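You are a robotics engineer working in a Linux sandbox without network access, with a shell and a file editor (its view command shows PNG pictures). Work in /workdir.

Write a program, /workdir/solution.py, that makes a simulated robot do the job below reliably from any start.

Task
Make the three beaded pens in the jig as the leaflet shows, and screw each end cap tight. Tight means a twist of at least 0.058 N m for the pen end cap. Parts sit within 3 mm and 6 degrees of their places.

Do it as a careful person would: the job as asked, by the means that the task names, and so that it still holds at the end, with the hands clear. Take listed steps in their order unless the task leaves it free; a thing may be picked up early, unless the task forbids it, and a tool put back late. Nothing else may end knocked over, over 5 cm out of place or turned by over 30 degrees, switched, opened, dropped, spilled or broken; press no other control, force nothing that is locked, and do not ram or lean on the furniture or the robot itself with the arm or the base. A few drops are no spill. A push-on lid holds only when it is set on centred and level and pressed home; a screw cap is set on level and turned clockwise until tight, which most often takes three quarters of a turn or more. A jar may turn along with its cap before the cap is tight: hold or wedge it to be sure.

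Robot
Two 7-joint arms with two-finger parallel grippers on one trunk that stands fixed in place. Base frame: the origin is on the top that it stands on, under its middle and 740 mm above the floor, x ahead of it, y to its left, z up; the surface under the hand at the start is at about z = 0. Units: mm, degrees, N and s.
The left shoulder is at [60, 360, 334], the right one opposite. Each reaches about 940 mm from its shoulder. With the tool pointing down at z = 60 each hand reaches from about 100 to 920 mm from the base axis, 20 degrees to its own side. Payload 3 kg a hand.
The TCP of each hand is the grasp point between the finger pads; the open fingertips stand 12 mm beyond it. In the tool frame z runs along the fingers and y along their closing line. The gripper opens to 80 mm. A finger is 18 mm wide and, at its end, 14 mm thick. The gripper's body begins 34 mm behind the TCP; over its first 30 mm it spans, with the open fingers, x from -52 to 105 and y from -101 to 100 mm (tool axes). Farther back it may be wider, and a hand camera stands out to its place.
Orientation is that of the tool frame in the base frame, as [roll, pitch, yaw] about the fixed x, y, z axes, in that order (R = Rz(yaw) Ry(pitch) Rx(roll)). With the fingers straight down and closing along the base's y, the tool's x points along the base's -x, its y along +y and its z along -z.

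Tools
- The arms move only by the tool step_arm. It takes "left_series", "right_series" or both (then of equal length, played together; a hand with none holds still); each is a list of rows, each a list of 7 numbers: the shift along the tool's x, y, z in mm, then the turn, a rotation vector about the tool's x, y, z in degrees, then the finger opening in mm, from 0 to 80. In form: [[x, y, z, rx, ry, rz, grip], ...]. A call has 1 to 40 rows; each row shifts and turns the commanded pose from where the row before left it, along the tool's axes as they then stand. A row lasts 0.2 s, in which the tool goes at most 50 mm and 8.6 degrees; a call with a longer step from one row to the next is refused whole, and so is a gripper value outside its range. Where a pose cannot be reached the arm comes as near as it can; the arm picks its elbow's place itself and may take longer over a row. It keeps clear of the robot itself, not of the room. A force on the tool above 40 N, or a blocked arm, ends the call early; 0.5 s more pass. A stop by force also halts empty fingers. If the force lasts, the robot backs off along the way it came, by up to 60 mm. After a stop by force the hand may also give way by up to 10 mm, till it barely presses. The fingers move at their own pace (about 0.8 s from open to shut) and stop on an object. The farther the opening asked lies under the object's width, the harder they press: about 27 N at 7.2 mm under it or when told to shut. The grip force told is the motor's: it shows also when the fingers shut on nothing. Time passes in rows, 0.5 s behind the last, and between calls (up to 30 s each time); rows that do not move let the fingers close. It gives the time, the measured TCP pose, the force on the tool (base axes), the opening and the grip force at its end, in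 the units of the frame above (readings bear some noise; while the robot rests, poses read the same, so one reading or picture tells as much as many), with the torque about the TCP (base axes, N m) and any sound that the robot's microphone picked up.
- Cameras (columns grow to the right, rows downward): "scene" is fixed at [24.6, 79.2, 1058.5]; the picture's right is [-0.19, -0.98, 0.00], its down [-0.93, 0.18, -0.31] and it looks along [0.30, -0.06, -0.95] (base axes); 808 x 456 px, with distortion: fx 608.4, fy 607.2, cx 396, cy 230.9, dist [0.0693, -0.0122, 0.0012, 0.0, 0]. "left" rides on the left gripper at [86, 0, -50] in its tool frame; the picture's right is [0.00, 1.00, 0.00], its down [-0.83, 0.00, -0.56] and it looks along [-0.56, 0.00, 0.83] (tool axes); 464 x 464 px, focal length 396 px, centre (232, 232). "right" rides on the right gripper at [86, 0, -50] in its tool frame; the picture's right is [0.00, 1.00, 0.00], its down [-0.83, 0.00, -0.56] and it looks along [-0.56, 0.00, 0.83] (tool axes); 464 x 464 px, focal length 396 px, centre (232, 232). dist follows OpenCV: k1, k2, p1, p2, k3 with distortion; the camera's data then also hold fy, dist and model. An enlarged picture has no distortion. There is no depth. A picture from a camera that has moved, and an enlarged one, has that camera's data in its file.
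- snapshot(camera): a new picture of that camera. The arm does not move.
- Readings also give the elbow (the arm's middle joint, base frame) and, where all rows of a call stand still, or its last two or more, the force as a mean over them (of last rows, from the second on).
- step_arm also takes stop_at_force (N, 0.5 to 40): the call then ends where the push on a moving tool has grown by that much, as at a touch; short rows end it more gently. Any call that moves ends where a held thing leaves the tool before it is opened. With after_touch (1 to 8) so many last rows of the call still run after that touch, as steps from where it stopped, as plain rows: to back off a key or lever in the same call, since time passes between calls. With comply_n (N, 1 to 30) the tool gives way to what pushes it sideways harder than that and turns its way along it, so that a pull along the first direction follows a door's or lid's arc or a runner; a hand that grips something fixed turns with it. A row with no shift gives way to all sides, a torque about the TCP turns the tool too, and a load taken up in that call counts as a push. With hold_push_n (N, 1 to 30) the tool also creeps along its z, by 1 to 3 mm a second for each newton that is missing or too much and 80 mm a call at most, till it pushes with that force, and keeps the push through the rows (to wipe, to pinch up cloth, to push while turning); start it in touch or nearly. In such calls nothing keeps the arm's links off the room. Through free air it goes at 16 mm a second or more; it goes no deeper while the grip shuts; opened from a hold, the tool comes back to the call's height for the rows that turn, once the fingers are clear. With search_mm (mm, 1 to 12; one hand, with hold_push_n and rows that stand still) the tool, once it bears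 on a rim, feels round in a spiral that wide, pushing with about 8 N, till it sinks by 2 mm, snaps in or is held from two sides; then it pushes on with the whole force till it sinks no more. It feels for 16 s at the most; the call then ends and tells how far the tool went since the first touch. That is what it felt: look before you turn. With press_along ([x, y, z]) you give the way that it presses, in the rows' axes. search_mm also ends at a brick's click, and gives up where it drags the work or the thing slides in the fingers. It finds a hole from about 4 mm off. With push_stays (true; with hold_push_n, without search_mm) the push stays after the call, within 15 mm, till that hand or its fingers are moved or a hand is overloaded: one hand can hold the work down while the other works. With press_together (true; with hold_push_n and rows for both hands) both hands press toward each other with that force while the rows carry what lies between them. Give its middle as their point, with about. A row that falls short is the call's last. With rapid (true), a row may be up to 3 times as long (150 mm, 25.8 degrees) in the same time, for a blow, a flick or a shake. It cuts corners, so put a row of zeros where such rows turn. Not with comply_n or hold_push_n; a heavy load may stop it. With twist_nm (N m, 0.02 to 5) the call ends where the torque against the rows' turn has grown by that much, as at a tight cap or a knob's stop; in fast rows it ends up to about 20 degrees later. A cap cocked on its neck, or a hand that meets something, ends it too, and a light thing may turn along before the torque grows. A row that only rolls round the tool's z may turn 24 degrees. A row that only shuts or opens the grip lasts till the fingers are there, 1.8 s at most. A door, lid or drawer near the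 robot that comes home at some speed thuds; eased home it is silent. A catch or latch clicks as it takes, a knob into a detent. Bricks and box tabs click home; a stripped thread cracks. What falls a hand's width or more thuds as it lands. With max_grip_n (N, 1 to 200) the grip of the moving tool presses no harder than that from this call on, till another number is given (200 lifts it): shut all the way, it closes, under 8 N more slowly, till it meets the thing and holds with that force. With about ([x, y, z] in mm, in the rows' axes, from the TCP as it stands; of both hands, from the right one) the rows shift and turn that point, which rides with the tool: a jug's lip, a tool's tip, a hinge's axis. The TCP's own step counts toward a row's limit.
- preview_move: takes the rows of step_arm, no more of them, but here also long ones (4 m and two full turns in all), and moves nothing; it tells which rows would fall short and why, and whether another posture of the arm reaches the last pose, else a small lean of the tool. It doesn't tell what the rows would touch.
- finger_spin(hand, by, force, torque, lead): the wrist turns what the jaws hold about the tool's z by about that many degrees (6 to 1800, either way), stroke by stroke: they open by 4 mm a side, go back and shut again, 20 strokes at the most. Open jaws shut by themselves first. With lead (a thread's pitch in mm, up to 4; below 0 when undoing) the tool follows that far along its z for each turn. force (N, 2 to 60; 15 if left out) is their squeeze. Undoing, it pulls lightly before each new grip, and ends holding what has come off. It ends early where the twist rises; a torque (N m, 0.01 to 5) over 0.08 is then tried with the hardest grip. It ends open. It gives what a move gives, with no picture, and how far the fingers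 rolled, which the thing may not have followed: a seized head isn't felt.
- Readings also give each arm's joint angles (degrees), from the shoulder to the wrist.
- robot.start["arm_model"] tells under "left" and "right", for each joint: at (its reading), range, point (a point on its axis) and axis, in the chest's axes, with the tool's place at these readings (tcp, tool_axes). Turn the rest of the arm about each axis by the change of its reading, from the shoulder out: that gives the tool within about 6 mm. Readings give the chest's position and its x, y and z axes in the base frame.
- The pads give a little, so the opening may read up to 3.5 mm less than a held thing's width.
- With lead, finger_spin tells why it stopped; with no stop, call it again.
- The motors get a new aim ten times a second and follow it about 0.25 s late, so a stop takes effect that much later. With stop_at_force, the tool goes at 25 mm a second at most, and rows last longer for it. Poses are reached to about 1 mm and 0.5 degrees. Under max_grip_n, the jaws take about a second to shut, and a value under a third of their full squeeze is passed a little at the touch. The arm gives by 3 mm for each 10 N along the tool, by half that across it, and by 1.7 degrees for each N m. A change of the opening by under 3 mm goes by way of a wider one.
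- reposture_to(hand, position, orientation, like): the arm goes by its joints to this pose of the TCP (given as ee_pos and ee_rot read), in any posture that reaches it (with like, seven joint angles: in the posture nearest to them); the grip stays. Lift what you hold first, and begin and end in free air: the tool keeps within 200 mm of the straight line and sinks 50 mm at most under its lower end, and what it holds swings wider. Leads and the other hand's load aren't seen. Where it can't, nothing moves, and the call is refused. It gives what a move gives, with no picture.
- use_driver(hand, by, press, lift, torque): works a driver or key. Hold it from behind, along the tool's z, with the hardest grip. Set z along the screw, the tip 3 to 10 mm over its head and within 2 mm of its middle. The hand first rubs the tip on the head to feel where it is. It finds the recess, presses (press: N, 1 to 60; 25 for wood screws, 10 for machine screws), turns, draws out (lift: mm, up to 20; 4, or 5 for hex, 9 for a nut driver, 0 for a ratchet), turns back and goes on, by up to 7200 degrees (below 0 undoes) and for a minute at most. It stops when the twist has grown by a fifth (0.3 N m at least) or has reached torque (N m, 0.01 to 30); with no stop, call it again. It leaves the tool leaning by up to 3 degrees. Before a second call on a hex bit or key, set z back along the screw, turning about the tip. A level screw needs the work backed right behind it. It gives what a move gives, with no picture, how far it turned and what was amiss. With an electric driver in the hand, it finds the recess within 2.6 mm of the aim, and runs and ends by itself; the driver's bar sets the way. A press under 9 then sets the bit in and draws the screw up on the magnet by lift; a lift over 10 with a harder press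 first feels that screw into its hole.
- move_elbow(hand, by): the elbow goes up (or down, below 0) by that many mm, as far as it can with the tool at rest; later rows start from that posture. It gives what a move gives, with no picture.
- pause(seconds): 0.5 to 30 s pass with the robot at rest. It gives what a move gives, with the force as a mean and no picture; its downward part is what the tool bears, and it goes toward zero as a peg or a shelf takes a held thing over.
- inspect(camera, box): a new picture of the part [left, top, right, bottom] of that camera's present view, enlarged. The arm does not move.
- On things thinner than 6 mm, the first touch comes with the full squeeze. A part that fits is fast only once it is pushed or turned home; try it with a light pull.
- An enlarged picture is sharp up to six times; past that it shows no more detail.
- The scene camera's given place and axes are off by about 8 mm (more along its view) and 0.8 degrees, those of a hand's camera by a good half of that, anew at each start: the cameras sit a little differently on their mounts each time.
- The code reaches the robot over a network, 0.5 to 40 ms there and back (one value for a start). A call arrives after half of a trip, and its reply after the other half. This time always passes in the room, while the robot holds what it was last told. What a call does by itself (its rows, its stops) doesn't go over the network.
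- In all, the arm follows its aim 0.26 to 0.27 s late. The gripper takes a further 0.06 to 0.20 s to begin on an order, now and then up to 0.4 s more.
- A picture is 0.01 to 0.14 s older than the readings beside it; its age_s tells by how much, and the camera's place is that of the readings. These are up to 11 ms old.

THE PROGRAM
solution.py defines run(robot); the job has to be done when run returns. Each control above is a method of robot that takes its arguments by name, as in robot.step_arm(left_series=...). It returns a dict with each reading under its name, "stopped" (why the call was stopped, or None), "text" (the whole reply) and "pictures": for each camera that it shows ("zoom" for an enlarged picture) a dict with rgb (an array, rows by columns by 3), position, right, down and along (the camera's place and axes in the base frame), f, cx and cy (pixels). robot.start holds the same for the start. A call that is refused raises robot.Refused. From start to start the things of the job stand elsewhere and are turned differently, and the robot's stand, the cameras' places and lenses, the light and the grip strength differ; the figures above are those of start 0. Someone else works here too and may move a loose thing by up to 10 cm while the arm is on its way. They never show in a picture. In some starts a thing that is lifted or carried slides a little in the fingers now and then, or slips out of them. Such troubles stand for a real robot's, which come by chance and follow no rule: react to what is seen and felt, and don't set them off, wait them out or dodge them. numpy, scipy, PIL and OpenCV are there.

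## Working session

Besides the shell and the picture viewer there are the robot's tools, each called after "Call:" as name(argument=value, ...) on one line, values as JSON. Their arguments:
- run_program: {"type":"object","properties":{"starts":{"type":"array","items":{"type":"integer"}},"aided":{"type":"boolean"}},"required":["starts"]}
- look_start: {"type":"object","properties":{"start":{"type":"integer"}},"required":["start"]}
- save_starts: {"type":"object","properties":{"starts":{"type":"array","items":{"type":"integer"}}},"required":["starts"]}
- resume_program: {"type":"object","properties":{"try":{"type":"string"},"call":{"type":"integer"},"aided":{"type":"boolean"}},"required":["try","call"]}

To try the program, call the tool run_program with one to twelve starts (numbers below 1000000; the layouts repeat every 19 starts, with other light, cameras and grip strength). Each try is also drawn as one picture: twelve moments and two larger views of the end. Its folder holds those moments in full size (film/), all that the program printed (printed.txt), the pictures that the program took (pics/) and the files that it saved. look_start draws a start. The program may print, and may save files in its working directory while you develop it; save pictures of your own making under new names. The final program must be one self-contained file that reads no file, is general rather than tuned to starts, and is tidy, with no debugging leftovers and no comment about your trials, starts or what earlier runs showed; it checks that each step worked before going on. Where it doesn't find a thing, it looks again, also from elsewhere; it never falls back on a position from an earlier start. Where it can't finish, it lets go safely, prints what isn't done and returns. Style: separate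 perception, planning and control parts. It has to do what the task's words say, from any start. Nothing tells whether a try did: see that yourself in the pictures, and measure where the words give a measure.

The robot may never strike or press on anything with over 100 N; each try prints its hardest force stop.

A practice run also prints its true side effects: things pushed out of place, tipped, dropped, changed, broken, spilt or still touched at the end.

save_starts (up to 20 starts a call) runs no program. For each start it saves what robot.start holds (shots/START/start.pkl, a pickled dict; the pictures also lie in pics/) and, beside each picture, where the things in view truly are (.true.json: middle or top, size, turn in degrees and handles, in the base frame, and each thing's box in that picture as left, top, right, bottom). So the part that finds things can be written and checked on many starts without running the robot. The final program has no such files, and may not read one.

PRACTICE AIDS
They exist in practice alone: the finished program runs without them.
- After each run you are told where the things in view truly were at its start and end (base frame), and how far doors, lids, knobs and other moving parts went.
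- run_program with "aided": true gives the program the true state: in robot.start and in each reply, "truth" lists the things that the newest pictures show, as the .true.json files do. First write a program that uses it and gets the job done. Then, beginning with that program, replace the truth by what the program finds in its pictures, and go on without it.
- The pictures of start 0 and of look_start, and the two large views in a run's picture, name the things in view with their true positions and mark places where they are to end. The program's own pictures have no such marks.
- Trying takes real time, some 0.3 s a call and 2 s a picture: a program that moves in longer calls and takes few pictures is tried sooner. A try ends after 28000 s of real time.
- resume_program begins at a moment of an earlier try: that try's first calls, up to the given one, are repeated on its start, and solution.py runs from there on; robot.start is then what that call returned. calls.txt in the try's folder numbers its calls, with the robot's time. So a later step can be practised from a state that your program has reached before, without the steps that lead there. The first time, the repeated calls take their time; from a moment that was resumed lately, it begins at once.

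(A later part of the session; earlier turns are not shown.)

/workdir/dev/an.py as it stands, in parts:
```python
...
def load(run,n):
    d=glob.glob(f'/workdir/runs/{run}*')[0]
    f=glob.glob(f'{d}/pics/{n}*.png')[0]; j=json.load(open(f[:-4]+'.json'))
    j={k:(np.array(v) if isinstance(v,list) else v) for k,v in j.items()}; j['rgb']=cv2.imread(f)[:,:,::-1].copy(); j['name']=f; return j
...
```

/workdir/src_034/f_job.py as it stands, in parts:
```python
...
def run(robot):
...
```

```bash
cd /workdir; mkdir -p tmp; cat > tmp/endviews.py <<'E'
"""python3 tmp/endviews.py out.png run... : for each run, the last two close views aimed at each of the three pens"""
import json,glob,sys,numpy as np
from PIL import Image,ImageDraw
rows=[]
for d in sys.argv[2:]:
    fs=sorted(glob.glob(f'/workdir/runs/{d}/pics/*_zoom.json'),key=lambda s:int(s.split('/')[-1].split('_')[0]))
    # whole-pen views come in pairs: intersect their middle rays
    rays=[]
    for f in fs:
        j=json.load(open(f)); im=Image.open(f[:-4]+'png'); w,h=im.size
        v=np.array(j['along'])+np.array(j['right'])*(w/2-j['cx'])/j['f']+np.array(j['down'])*(h/2-j['cy'])/j['f']
        rays.append((f,np.array(j['position']),v/np.linalg.norm(v),j['f']))
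    pens=[]
    for a,b in list(zip(rays[:-1],rays[1:]))[::-1][:70]:
        A=np.stack([a[2],-b[2]],1); t=np.linalg.lstsq(A,b[1]-a[1],rcond=None)[0]
        p,q=a[1]+t[0]*a[2],b[1]+t[1]*b[2]
        if np.linalg.norm(p-q)<8 and 80<p[2]<125 and max(a[3],b[3])<1700 and all(np.linalg.norm((p-o[0])[:2])>35 for o in pens):
            pens.append((p,a[0],b[0]))
    ims=[Image.open(f[:-4]+'png').convert('RGB') for _,*two in pens[:3][::-1] for f in two]
    row=Image.new('RGB',(6*250,330))
    for i,im in enumerate(ims):
        im.thumbnail((250,330)); row.paste(im,(250*i,0))
    ImageDraw.Draw(row).text((3,3),d,fill='yellow'); rows.append(row)
out=Image.new('RGB',(1500,330*len(rows)))
for i,r in enumerate(rows): out.paste(r,(0,330*i))
out.save(sys.argv[1])
E
python3 tmp/endviews.py tmp/end1.png 035_start132 035_start133 035_start142 035_start143
```

```text
(no output)
```

View /workdir/tmp/end1.png

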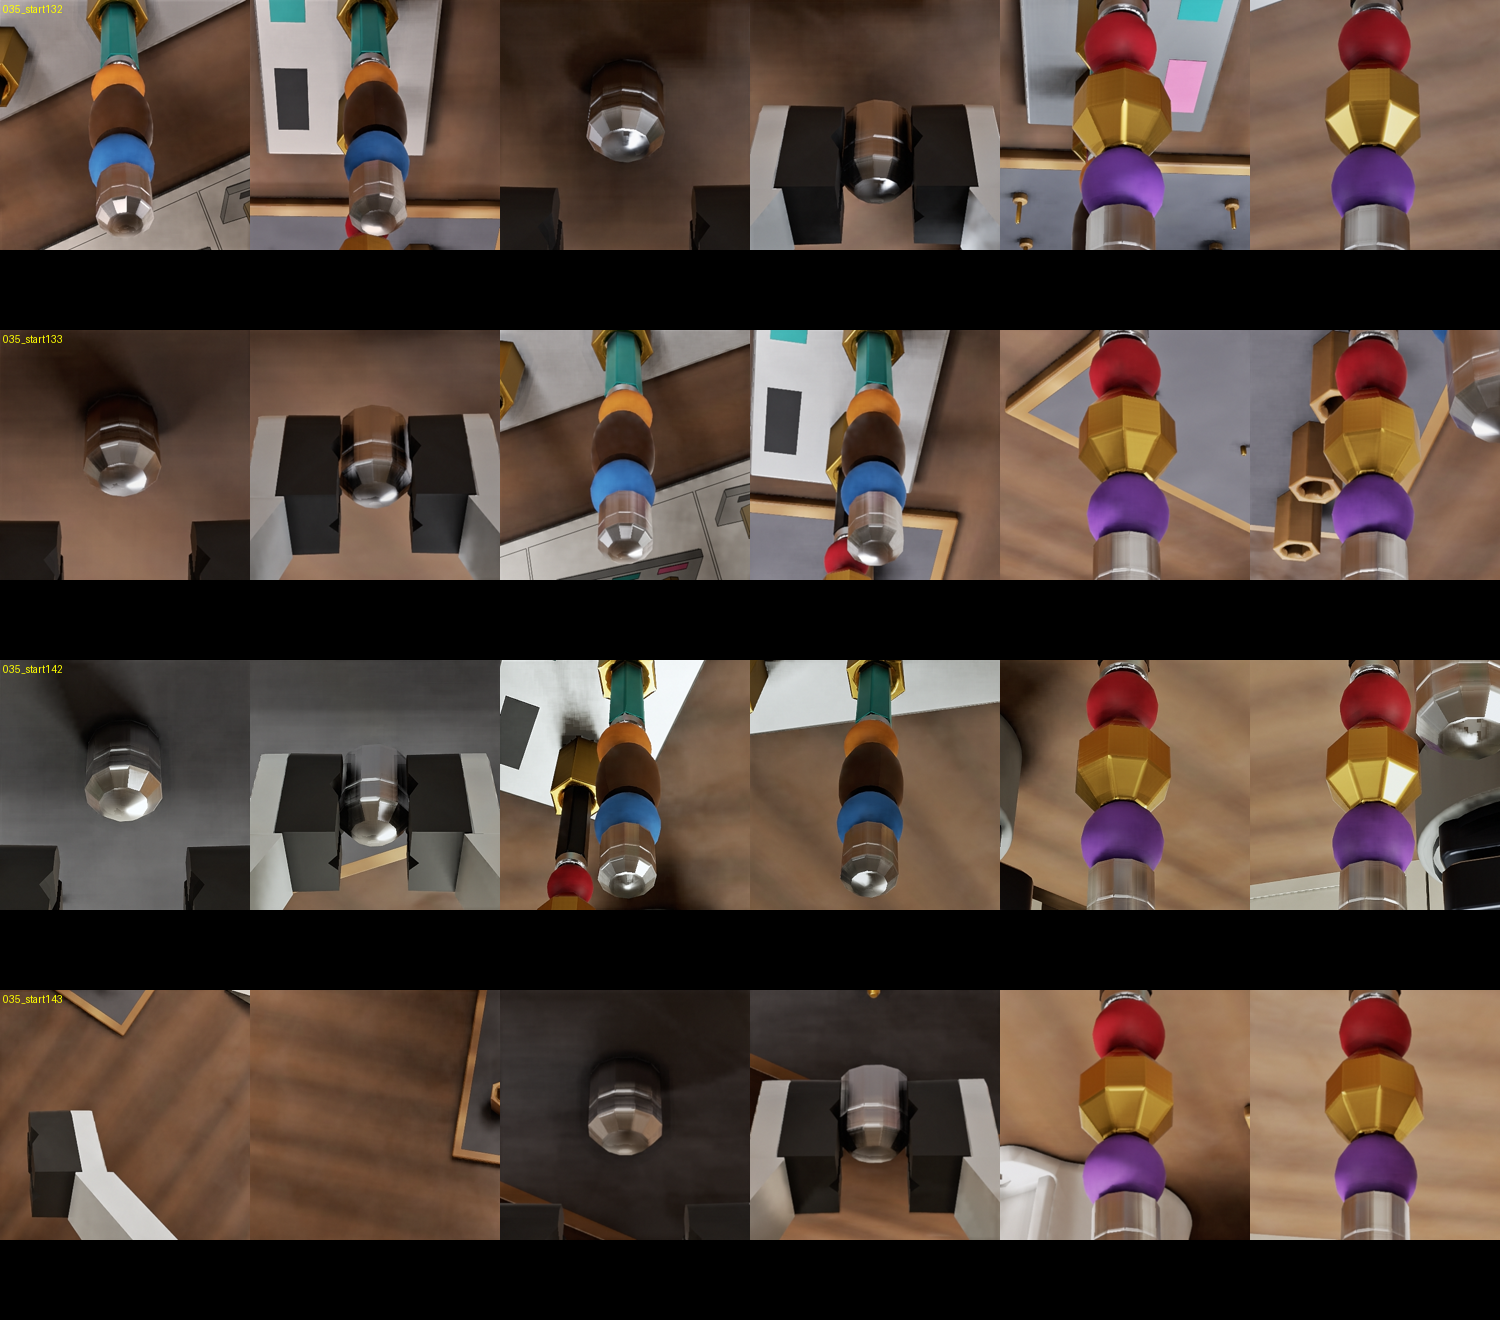

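```bash
cd /workdir; cat > tmp/penviews.py <<'E'
"""python3 tmp/penviews.py out.png run:x:y ... : the last close views of the pen at x,y"""
import json,glob,sys,numpy as np
from PIL import Image,ImageDraw
tiles=[]
for arg in sys.argv[2:]:
    d,x,y=arg.split(':'); x,y=float(x),float(y)
    fs=sorted(glob.glob(f'/workdir/runs/{d}/pics/*_zoom.json'),key=lambda s:int(s.split('/')[-1].split('_')[0]))
    got=[]
    for f in fs[::-1]:
        j=json.load(open(f)); im=Image.open(f[:-4]+'png'); w,h=im.size
        def px(z):
            v=np.array([x,y,z])-j['position']; a=v@j['along']
            return np.array([j['cx']+j['f']*(v@j['right'])/a, j['cy']+j['f']*(v@j['down'])/a]),a
        (a,da),(b,db)=px(99),px(145)
        if da>0 and all(0<p[1]<h and abs(p[0]-w/2)<w/8 for p in (a,b)) and np.linalg.norm(a-b)>h/5:
            got.append(im.convert('RGB').rotate(180).resize((250,250)))
            ImageDraw.Draw(got[-1]).text((3,3),arg+' #'+f.split('/')[-1].split('_')[0],fill='yellow')
            if len(got)==2: break
    tiles+=got
out=Image.new('RGB',(1500,250*((len(tiles)+5)//6)))
for i,t in enumerate(tiles): out.paste(t,(250*(i%6),250*(i//6)))
out.save(sys.argv[1])
E
python3 tmp/penviews.py tmp/end1.png 035_start132:341:121 035_start133:374:47 035_start142:273:-35 035_start143:279:-185 035_start143:234:-145 035_start140:293:-31
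```

```text
(no output)
```

View /workdir/tmp/end1.png

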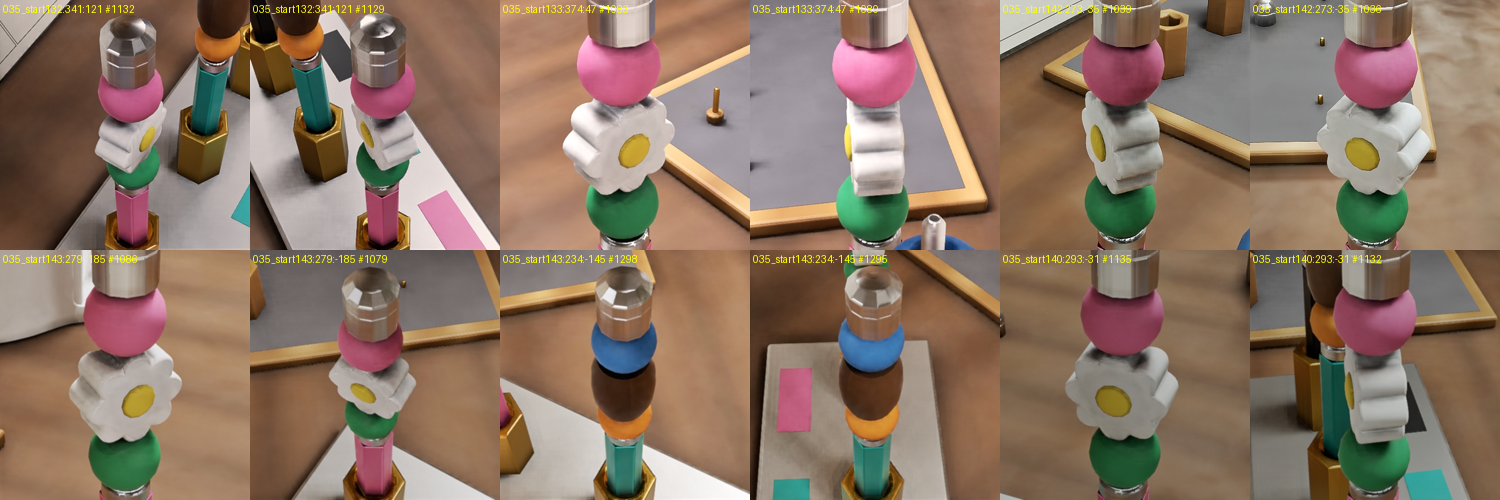

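```bash
cd /workdir; cat src/b2_fit.py src/b3_shapes.py
```

```text
# ======================================================================================
# Perception: fitting the edges of a known shape to pictures
# ======================================================================================

@dataclass
class Lines:
    """Edge samples: places, directions, the normals of the two faces that meet there, and
    the weight of a sample when it is an outline (one face seen) or a crease (both seen)."""
    at: np.ndarray
    along: np.ndarray
    face_a: np.ndarray
    face_b: np.ndarray
    outline: np.ndarray
    crease: np.ndarray

    @staticmethod
    def through(corners, face_a, face_b, outline, crease, step=1.0):
        """Samples a chain of corners; the normals are given once or for each link."""
        corners = np.asarray(corners, float)
        links = np.diff(corners, axis=0)
        lengths = np.linalg.norm(links, axis=1)
        marks = np.concatenate([[0.0], np.cumsum(lengths)])
        count = max(1, round(marks[-1] / step))
        spots = (np.arange(count) + 0.5) * marks[-1] / count
        i = np.searchsorted(marks, spots) - 1
        faces = [np.broadcast_to(unit(face), links.shape)[i] for face in (face_a, face_b)]
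        weights = [np.full(count, weight * marks[-1] / count) for weight in (outline, crease)]
        return Lines(corners[i] + unit(links[i]) * (spots - marks[i])[:, None], unit(links[i]), *faces, *weights)

    @staticmethod
    def join(parts):
        return Lines(*(np.concatenate([getattr(part, name) for part in parts]) for name in Lines.__annotations__))


class Shape:
    """A rigid shape: convex bodies give outlines, lines give all other edges."""

    def __init__(self, bodies=(), lines=(), hides=None):
        self.bodies, self.lines, self.hides = bodies, Lines.join(lines) if lines else None, hides
        self.points = np.vstack([*bodies, *([self.lines.at] if lines else [])])

    def about(self, point):
        """The same shape with its origin at a point of it."""
        hides = self.hides and (lambda at, sight: self.hides(at + point, sight))
        return Shape([body - point for body in self.bodies], [replace(self.lines, at=self.lines.at - point)], hides)

    def edges(self, eye):
        """Places, directions and weights of the edges seen from the eye (own frame)."""
        found = [self.outline_of(body, eye) for body in self.bodies]
        if self.lines:
            lines, sight = self.lines, unit(eye - self.lines.at)
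            a, b = (lines.face_a * sight).sum(1), (lines.face_b * sight).sum(1)
            weight = np.where(np.minimum(a, b) > 0.06, lines.crease, np.where(a * b < 0, lines.outline, 0.0))
            weight = weight * np.linalg.norm(cross(lines.along, sight), axis=1)
            found.append((lines.at[weight > 0], lines.along[weight > 0], weight[weight > 0]))
        at, along, weight = (np.concatenate(column) for column in zip(*found))
        if self.hides:
            seen = ~self.hides(at, unit(eye - at))
            at, along, weight = at[seen], along[seen], weight[seen]
        return at, along, weight

    @staticmethod
    def outline_of(body, eye, step=1.0):
        sight = unit(body.mean(0) - eye)
        side = unit(cross(sight, [0.6, 0.64, 0.48]))
        flat = (body - eye) @ np.column_stack([side, cross(sight, side)]) / ((body - eye) @ sight)[:, None]
        flat *= np.linalg.norm(body.mean(0) - eye)
        loop = cv2.convexHull(flat.astype(np.float32), returnPoints=False)[:, 0]
        loop = np.append(loop, loop[0])
        marks = np.concatenate([[0.0], np.cumsum(np.linalg.norm(np.diff(flat[loop], axis=0), axis=1))])
        spots = np.arange(0.5 * step, marks[-1], step)
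        i = np.searchsorted(marks, spots) - 1
        links = body[loop[i + 1]] - body[loop[i]]
        share = (spots - marks[i]) / (marks[i + 1] - marks[i])
        return body[loop[i]] + links * share[:, None], unit(links), np.full(len(spots), step)


def sample(image, pixels, border=cv2.BORDER_CONSTANT):
    pixels = np.asarray(pixels, np.float32)
    flat = pixels.reshape(-1, pixels.shape[-2], 2) if pixels.ndim > 2 else pixels[None]
    values = cv2.remap(image, flat, None, cv2.INTER_LINEAR, borderMode=border)
    return values.reshape(pixels.shape[:-1] + image.shape[2:])


def sharp_gradients(rgb, blur=1.0, shown=None):
    """Colour gradients without the soft ones of shadows and wood grain, scaled so that 1
    is what just stands out from the picture's own grain."""
    tone = np.sqrt(rgb.astype(np.float32) + 12.0)
    band = cv2.GaussianBlur(tone, (0, 0), blur) - cv2.GaussianBlur(tone, (0, 0), 2.6 * blur)
    gx, gy = (cv2.Scharr(band, cv2.CV_32F, dx, 1 - dx, scale=blur / 32) for dx in (1, 0))
    sizes = np.sqrt((gx ** 2 + gy ** 2).sum(2))
    floor = max(3.5 * np.percentile(sizes[::3, ::3] if shown is None or not shown.any() else sizes[shown], 35), 0.02)
    return gx / floor, gy / floor


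def edge_field(gx, gy, faint=2.0):
    """Complex picture: its size tells how clearly an edge is there (0 to 1), its angle is
    twice that of the edge's normal."""
    xx, yy, xy = (gx * gx).sum(2), (gy * gy).sum(2), (gx * gy).sum(2)
    return (xx - yy + 2j * xy) / (xx + yy + faint ** 2)


class Patch:
    """The part of a view round a place, made ready for edge fitting."""
    FINEST_MM = 0.11

    def __init__(self, view, place, reach):
        self.view = view
        mm_per_px, size = max(view.depth(place), 50.0) / view.f, np.array(view.rgb.shape[1::-1])
        low = np.clip(np.floor(view.project(place) - 1.25 * reach / mm_per_px), 0, size - 24).astype(int)
        high = np.clip(np.ceil(view.project(place) + 1.25 * reach / mm_per_px), low + 24, size).astype(int)
        crop = view.rgb[low[1]:high[1], low[0]:high[0]]
        self.zoom = min(1.0, mm_per_px / self.FINEST_MM)
        self.rgb = cv2.resize(crop, None, fx=self.zoom, fy=self.zoom, interpolation=cv2.INTER_AREA)
        self.low, self.mm_per_px = low, mm_per_px / self.zoom
        self.gx, self.gy = sharp_gradients(self.rgb)

    def project(self, points):
        return (self.view.project(points) - self.low + 0.5) * self.zoom - 0.5

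    def edges_of(self, shape, p, R):
        """The shape's visible edges: places in space, pixels, normals, weights."""
        at, along, weight = shape.edges(R.T @ (self.view.eye - p))
        at, along = p + at @ R.T, along @ R.T
        shown = self.view.shows(at)
        at, along, weight = at[shown], along[shown], weight[shown]
        pixels = self.project(at)
        tangent = unit(self.project(at + 0.1 * along) - pixels)
        return at, pixels, np.column_stack([-tangent[:, 1], tangent[:, 0]]), weight

    def nearest_edges(self, pixels, normals, reach_mm):
        """For each sample the offset (mm) along its normal to the likeliest edge of the
        same direction, and how clear that edge is (0 to 1)."""
        reach = max(reach_mm / self.mm_per_px, 1.0)
        steps = np.arange(-np.ceil(2 * reach), np.ceil(2 * reach) + 0.1, 0.5 if reach < 3 else 1.0)
        spots = pixels[:, None] + steps[:, None] * normals[:, None]
        gx, gy = sample(self.gx, spots), sample(self.gy, spots)
        across = ((gx * normals[:, None, :1] + gy * normals[:, None, 1:]) ** 2).sum(2)
        total = (gx ** 2 + gy ** 2).sum(2) + 1e-9
        size = np.sqrt(across)
        before, here, after = size[:, :-2], size[:, 1:-1], size[:, 2:]
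        around = ndimage.maximum_filter1d(size, int(7 / (steps[1] - steps[0])) | 1, axis=1)[:, 1:-1]
        clear = ((across / total) ** 4 * across / (across + 2.0))[:, 1:-1] * np.minimum(1.0, (here / (0.6 * around + 1e-9)) ** 2)
        clear = clear * ((here >= before) & (here >= after))
        offset = steps[1:-1] + 0.5 * (steps[1] - steps[0]) * (after - before) / np.maximum(2 * here - before - after, 1e-6)
        worth = clear * np.exp(-0.5 * np.minimum(offset / reach, 9.0) ** 2)
        rows, best = np.arange(len(pixels)), worth.argmax(1)
        return np.where(worth[rows, best] > 0, offset[rows, best], 0.0) * self.mm_per_px, worth[rows, best]


@dataclass
class Fit:
    p: np.ndarray
    R: np.ndarray
    support: float = 0.0        # share of the shape's edges that the pictures show
    evidence: float = 0.0       # length of shown edges less that of missing ones


def refine(shape, patches, p, R, spread=(5, 5, 5, 30, 30, 30), frame=np.eye(3), reaches=(1.0, 0.7, 0.5, 0.35, 0.25, 0.2)):
    """Moves the shape onto the pictures' edges. The spread (shifts and turns about the
    frame's axes) tells how far it may be from the pose given."""
    stiffness = 1.0 / np.square(np.maximum(spread, 1e-3))
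    moved = np.zeros(6)
    for reach in reaches:
        normal, right = np.diag(stiffness), -stiffness * moved
        for patch in patches:
            at, pixels, normals, weight = patch.edges_of(shape, p, R)
            if len(at):
                offset, worth = patch.nearest_edges(pixels, normals, reach)
                view = patch.view
                flat = (view.project(at) - view.centre) / view.f
                pull = np.column_stack([normals, -(normals * flat).sum(1)]) @ view.axes.T
                pull *= (view.f * patch.zoom * patch.mm_per_px / view.depth(at))[:, None]
                slope = np.hstack([pull @ frame, np.radians(cross(at - p, pull)) @ frame])
                trust = weight * worth / 0.3 ** 2
                normal, right = normal + slope.T @ (slope * trust[:, None]), right + slope.T @ (trust * offset)
        step = np.linalg.solve(normal, right)
        moved += step
        p, R = p + frame @ step[:3], turn(frame @ step[3:]) @ R
    return judge(shape, patches, p, R)


def judge(shape, patches, p, R, reach=0.22):
    shown = total = 0.0
    for patch in patches:
        _, pixels, normals, weight = patch.edges_of(shape, p, R)
        if len(weight):
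            shown += weight @ patch.nearest_edges(pixels, normals, reach)[1]
            total += weight.sum()
    return Fit(p, R, shown / max(total, 1e-6), (shown - 0.35 * total) / len(patches))


def best_fit(shape, patches, starts, **how):
    return max((refine(shape, patches, p, R, **how) for p, R in starts), key=lambda fit: fit.evidence)


def search(shape, patches, p, turns, shifts, keep):
    """Tries each of the turns at each of the shifts from p. Returns the best poses."""
    scores = np.zeros((len(turns), len(shifts)))
    for patch in patches:
        shrink = min(1.0, patch.mm_per_px / 0.45)
        field_ = edge_field(patch.gx, patch.gy)
        coarse = cv2.resize(np.dstack([field_.real, field_.imag]).astype(np.float32), None, fx=shrink, fy=shrink,
                            interpolation=cv2.INTER_AREA)
        coarse = cv2.GaussianBlur(coarse, (0, 0), 0.9) * max(1.0, 0.6 / shrink)
        moves = np.round((patch.project(p + shifts) - patch.project(p)) * shrink).astype(int)
        pad = np.abs(moves).max() + 1
        padded = np.pad(coarse[..., 0] + 1j * coarse[..., 1], pad).astype(np.complex64)
        moves, which = np.unique(moves @ [1, padded.shape[1]], return_inverse=True)
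        for k, R in enumerate(turns):
            _, pixels, normals, weight = patch.edges_of(shape, p, R)
            cells = np.clip(np.round((pixels + 0.5) * shrink - 0.5).astype(int), 0, np.array(coarse.shape[1::-1]) - 1) + pad
            wanted = (weight * (normals[:, 0] - 1j * normals[:, 1]) ** 2).astype(np.complex64)
            found = np.einsum("i,ij", wanted, padded.ravel()[(cells @ [1, padded.shape[1]])[:, None] + moves])
            scores[k] += (found.real - 0.2 * weight.sum())[which]
    return [(p + shifts[scores[k].argmax()], turns[k]) for k in np.argsort(-scores.max(1))[:keep]]


def shift_grid(reach, step, heights):
    across = np.arange(-reach, reach + 1e-6, step)
    return np.array(np.meshgrid(across, across, heights)).reshape(3, -1).T


# ======================================================================================
# Perception: the shapes of the things
# ======================================================================================

BOARD_TOP, HOLDER_TOP, PLATE_TOP, SOCKET_TOP = 8.0, 38.0, 12.0, 48.0
LEAFLET_HALF, LEAFLET_TOP, LEAFLET_SLOPE = 210.0, 265.0, 1.732
BARREL_HALF, COLLAR_TOP, BODY_BELOW = 69.0, 11.0, 26.0                          # from a barrel's middle
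SOCKETS_AT = np.array([[u, 8.0, SOCKET_TOP] for u in (-60.0, 0.0, 60.0)])       # in the jig's frame
LABELS_AT = np.array([[u, -27.0, PLATE_TOP] for u in (-60.0, 0.0, 60.0)])
HOLDERS_AT = np.array([[45.0, v, BOARD_TOP] for v in (-60.0, 0.0, 60.0)])       # in the barrel board's frame
PEGS_AT = np.array([[u, v, BOARD_TOP] for u in (-60.0, 0.0, 60.0) for v in (-84.0, -28.0, 28.0, 84.0)])


def circle(radius, z, sides=24, start=0.0):
    angles = np.radians(start + 360.0 * np.arange(sides + 1) / sides)
    return np.column_stack([radius * np.cos(angles), radius * np.sin(angles), np.full(sides + 1, float(z))])


def turned_body(profile, sides=32):
    return np.vstack([circle(radius, z, sides)[:-1] for radius, z in profile])


def ring(radius, z, slope_a, slope_b, crease, outline=0.0, sides=24):
    """A circular edge between two faces whose normals rise by the slopes given."""
    outward = circle(1.0, 0.0, sides, 180.0 / sides)[:-1]
    faces = [outward * np.cos(np.radians(slope)) + UP * np.sin(np.radians(slope)) for slope in (slope_a, slope_b)]
    return Lines.through(circle(radius, z, sides), *faces, outline, crease)


def ridges(low, high, sides, crease, outline=0.0):
    """The lengthwise edges of a faceted body between two (radius, z) levels."""
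    slope = np.arctan2(low[0] - high[0], high[1] - low[1])
    faces = circle(np.cos(slope), np.sin(slope), sides, -180.0 / sides)
    return [Lines.through([a, b], faces[i], faces[i + 1], outline, crease)
            for i, (a, b) in enumerate(zip(circle(*low, sides)[:-1], circle(*high, sides)[:-1]))]


def round_bead_shape():
    profile = [(8.25 * np.cos(a), 8.25 * np.sin(a)) for a in np.radians(np.linspace(-64, 64, 17))]
    holes = [ring(radius, end * z, end * 90, end * 90, weight)
             for end in (-1, 1) for radius, z, weight in ((2.3, 6.0, 0.8), (3.4, 7.6, 0.8))]
    return Shape([turned_body(profile)], holes)


def wooden_bead_shape():
    profile = [(9.0 - 2.0 * (z / 11) ** 2, z) for z in np.linspace(-11, 11, 9)]
    ends = [edge for end in (-1, 1) for edge in (ring(7.0, end * 11, end * 90, end * 20, 1.0),
                                                 ring(3.35, end * 11, end * 90, end * 90, 1.5))]
    return Shape([turned_body(profile)], ends)


def lantern_shape():
    band, tip = (10.45, 4.05), (5.25, 10.8)
    lines = ridges((band[0], -band[1]), band, 8, 0.5) + ridges(band, tip, 8, 0.5)
    lines += ridges((tip[0], -tip[1]), (band[0], -band[1]), 8, 0.5)
    for end in (-1, 1):
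        lines += [ring(band[0], end * band[1], 0, end * 37, 0.5, sides=8),
                  ring(tip[0], end * tip[1], end * 37, end * 90, 1.0, sides=8),
                  ring(3.2, end * tip[1], end * 90, end * 90, 1.0, sides=8)]
    return Shape([turned_body([(radius, end * z) for end in (-1, 1) for radius, z in (band, tip)], 8)], lines)


def cap_shape():
    profile = [(6.35, -7.5), (6.35, 3.7), (3.95, 6.5), (1.6, 7.2), (0.1, 7.4)]
    return Shape([turned_body(profile)], [ring(6.35, 3.7, 0, 45, 1.0), ring(6.35, 1.0, 0, 0, 0.6), ring(3.95, 6.5, 45, 72, 0.8),
                                          ring(6.35, -7.5, 0, -90, 1.0), ring(3.0, -7.5, -90, -90, 1.0)])


def daisy_shape():
    """The hole runs along z and the faces look along y."""
    half = 4.8

    def petal_radius(angle):
        return 9.05 + 2.3 * np.abs(np.cos(4 * angle))

    def hides(at, sight):
        x, y, z = np.moveaxis(at[:, None] + sight[:, None] * np.array([1.5, 3.0, 5.0, 8.0])[:, None], 2, 0)
        return ((np.abs(y) < half - 0.2) & (np.hypot(x, z) < petal_radius(np.arctan2(z, x)) - 0.5)).any(1)

    angles = np.radians(np.linspace(0, 360, 97))
    rim = petal_radius(angles)[:, None] * np.column_stack([np.cos(angles), 0 * angles, np.sin(angles)])
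    rim[:, 2] = np.clip(rim[:, 2], -11, 11)
    face = np.array([0.0, 1.0, 0.0])
    sides = unit(cross(face, np.diff(rim, axis=0)))
    lines = [Lines.through([corner - half * face, corner + half * face], sides[i - 1], sides[i],
                           *((0.0, 0.3) if i % 12 == 6 else (1.0, 0.0)))
             for i, corner in enumerate(rim[:-1])]
    for end in (-1, 1):
        lines += [Lines.through(rim + end * half * face, end * face, sides, 1.0, 0.45),
                  Lines.through(circle(3.7, end * half)[:, [0, 2, 1]], end * face, end * face, 0.0, 0.8),
                  ring(2.2, end * 10.75, end * 90, end * 90, 2.5)]
    return Shape(lines=lines, hides=hides)


def barrel_shape(sunk=0.0, beaded=0.0, capped=False):
    """About its middle; a corner points along x. It may stand in a hole that deep, carry
    beads that high and have its cap on."""
    def hides(at, sight):
        rises = np.array([[0.0], [0.15], [0.3], [0.5], [0.75], [1.0]]) * (COLLAR_TOP + beaded - at[:, 2])
        ahead = at + sight * (rises / np.maximum(sight[:, 2], 0.05))[..., None]
        within = np.hypot(ahead[..., 0], ahead[..., 1]) < 9.0
        return (within & (ahead[..., 2] >= COLLAR_TOP) & (rises > 0)).any(0)

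    foot, shoulder = (6.35, max(sunk - BARREL_HALF, -55.0)), (6.35, 6.1)
    bodies = [turned_body([(5.77, 6.1), (5.77, 9.7), (4.9, COLLAR_TOP)])]
    lines = [*ridges(foot, shoulder, 6, 0.5, 1.0), ring(*shoulder, 0, 90, 1.0, sides=6), ring(4.9, COLLAR_TOP, 40, 90, 0.7)]
    if capped:
        lines += ridges((6.35, BARREL_HALF - 5), (6.35, BARREL_HALF + 5), 32, 0.0, 3.0)
    else:
        bodies.append(turned_body([(1.5, COLLAR_TOP + 2), (1.5, BARREL_HALF - 1.1), (0.7, BARREL_HALF)], 16))
        lines.append(ring(0.7, BARREL_HALF, 55, 90, 2.0, sides=12))
    if not sunk:
        bodies.append(turned_body([(3.6, -60.5), (0.7, -BARREL_HALF)], 16))
        lines += [ring(*foot, 0, -30, 0.5, 1.5, sides=6), ring(4.0, -60.0, -20, -60, 0.0, 1.5)]
    return Shape(bodies, lines, hides if beaded else None)


def directions(step, lowest):
    """Frames whose z axes cover the sphere from straight up down to the given tilt."""
    frames = []
    for tilt in np.arange(0.0, lowest + 1, step):
        span = 180.0 if tilt == lowest == 90 else 360.0
        count = max(1, round(span * np.sin(np.radians(tilt)) / step))
        frames += [turn(tilt * heading(yaw)) for yaw in np.arange(count) * span / count]
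    return frames


def leaning(*ways):
    """Frames whose z axes lean by each tilt given, toward yaws so far apart."""
    return [turn(tilt * heading(yaw)) for tilt, step in ways for yaw in np.arange(0.0, 360.0, step)]


def spun(frames, angles):
    return [frame @ turn(angle * UP) for frame in frames for angle in angles]


def daisy_turns(step, rolls):
    """Standing on its petals, leaning or flat; turned by half a petal or more about its face's middle."""
    ways = [(0, step, rolls), (30, 2 * step, rolls[:2]), (60, 2 * step, rolls[:2]), (90, 180, np.arange(0, rolls[-1] + 12, 11.25))]
    return [turn(yaw * UP) @ turn([lean, 0, 0]) @ turn([0, roll, 0])
            for lean, every, some in ways for yaw in range(0, 360 if lean % 90 else 180, every) for roll in some]


def rectangle(half_x, half_y, z, centre=(0.0, 0.0)):
    corners = ((1, -1), (1, 1), (-1, 1), (-1, -1), (1, -1))
    return np.array([[centre[0] + sx * half_x, centre[1] + sy * half_y, z] for sx, sy in corners])


def slab(half_x, half_y, top):
    outward = circle(1.0, 0.0, 4)[:-1]
    return Lines.through(rectangle(half_x, half_y, top), UP, outward, 1.0, 0.7, step=3.0)


def printed(corners):
    return Lines.through(corners, UP, UP, 0.0, 1.0, step=3.0)


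def board_shape(half_x, half_y):
    return Shape(lines=[slab(half_x, half_y, BOARD_TOP), printed(rectangle(half_x - 8, half_y - 8, BOARD_TOP))])


def socket_shape():
    """About the middle of its mouth; a corner points along x."""
    low, high = (11.8, PLATE_TOP - SOCKET_TOP), (11.8, 0.0)
    return Shape(lines=[*ridges(low, high, 6, 0.4, 1.0), ring(*high, 0, 90, 1.0, 1.0, sides=6),
                        ring(*low, 0, -90, 0.0, 0.4, sides=6)])


def jig_shape():
    return Shape(lines=[slab(95.0, 42.5, PLATE_TOP)] + [printed(rectangle(18.0, 8.0, PLATE_TOP, at[:2])) for at in LABELS_AT])


def leaflet_shape():
    """About the middle of the foot of its face, which leans back along x."""
    top = np.array([LEAFLET_TOP / LEAFLET_SLOPE, 0.0, LEAFLET_TOP])
    side, face = np.array([0.0, 1.0, 0.0]), [-LEAFLET_SLOPE, 0.0, 1.0]
    paper = [top - LEAFLET_HALF * side, -LEAFLET_HALF * side, LEAFLET_HALF * side, top + LEAFLET_HALF * side]
    frames = [[y * side + 0.04 * top, y * side + 0.85 * top] for y in (10.0 - LEAFLET_HALF, LEAFLET_HALF - 10.0)]
    return Shape(lines=[Lines.through(corners, face, face, 0.0, 1.0, step=3.0) for corners in [paper, *frames]])
```

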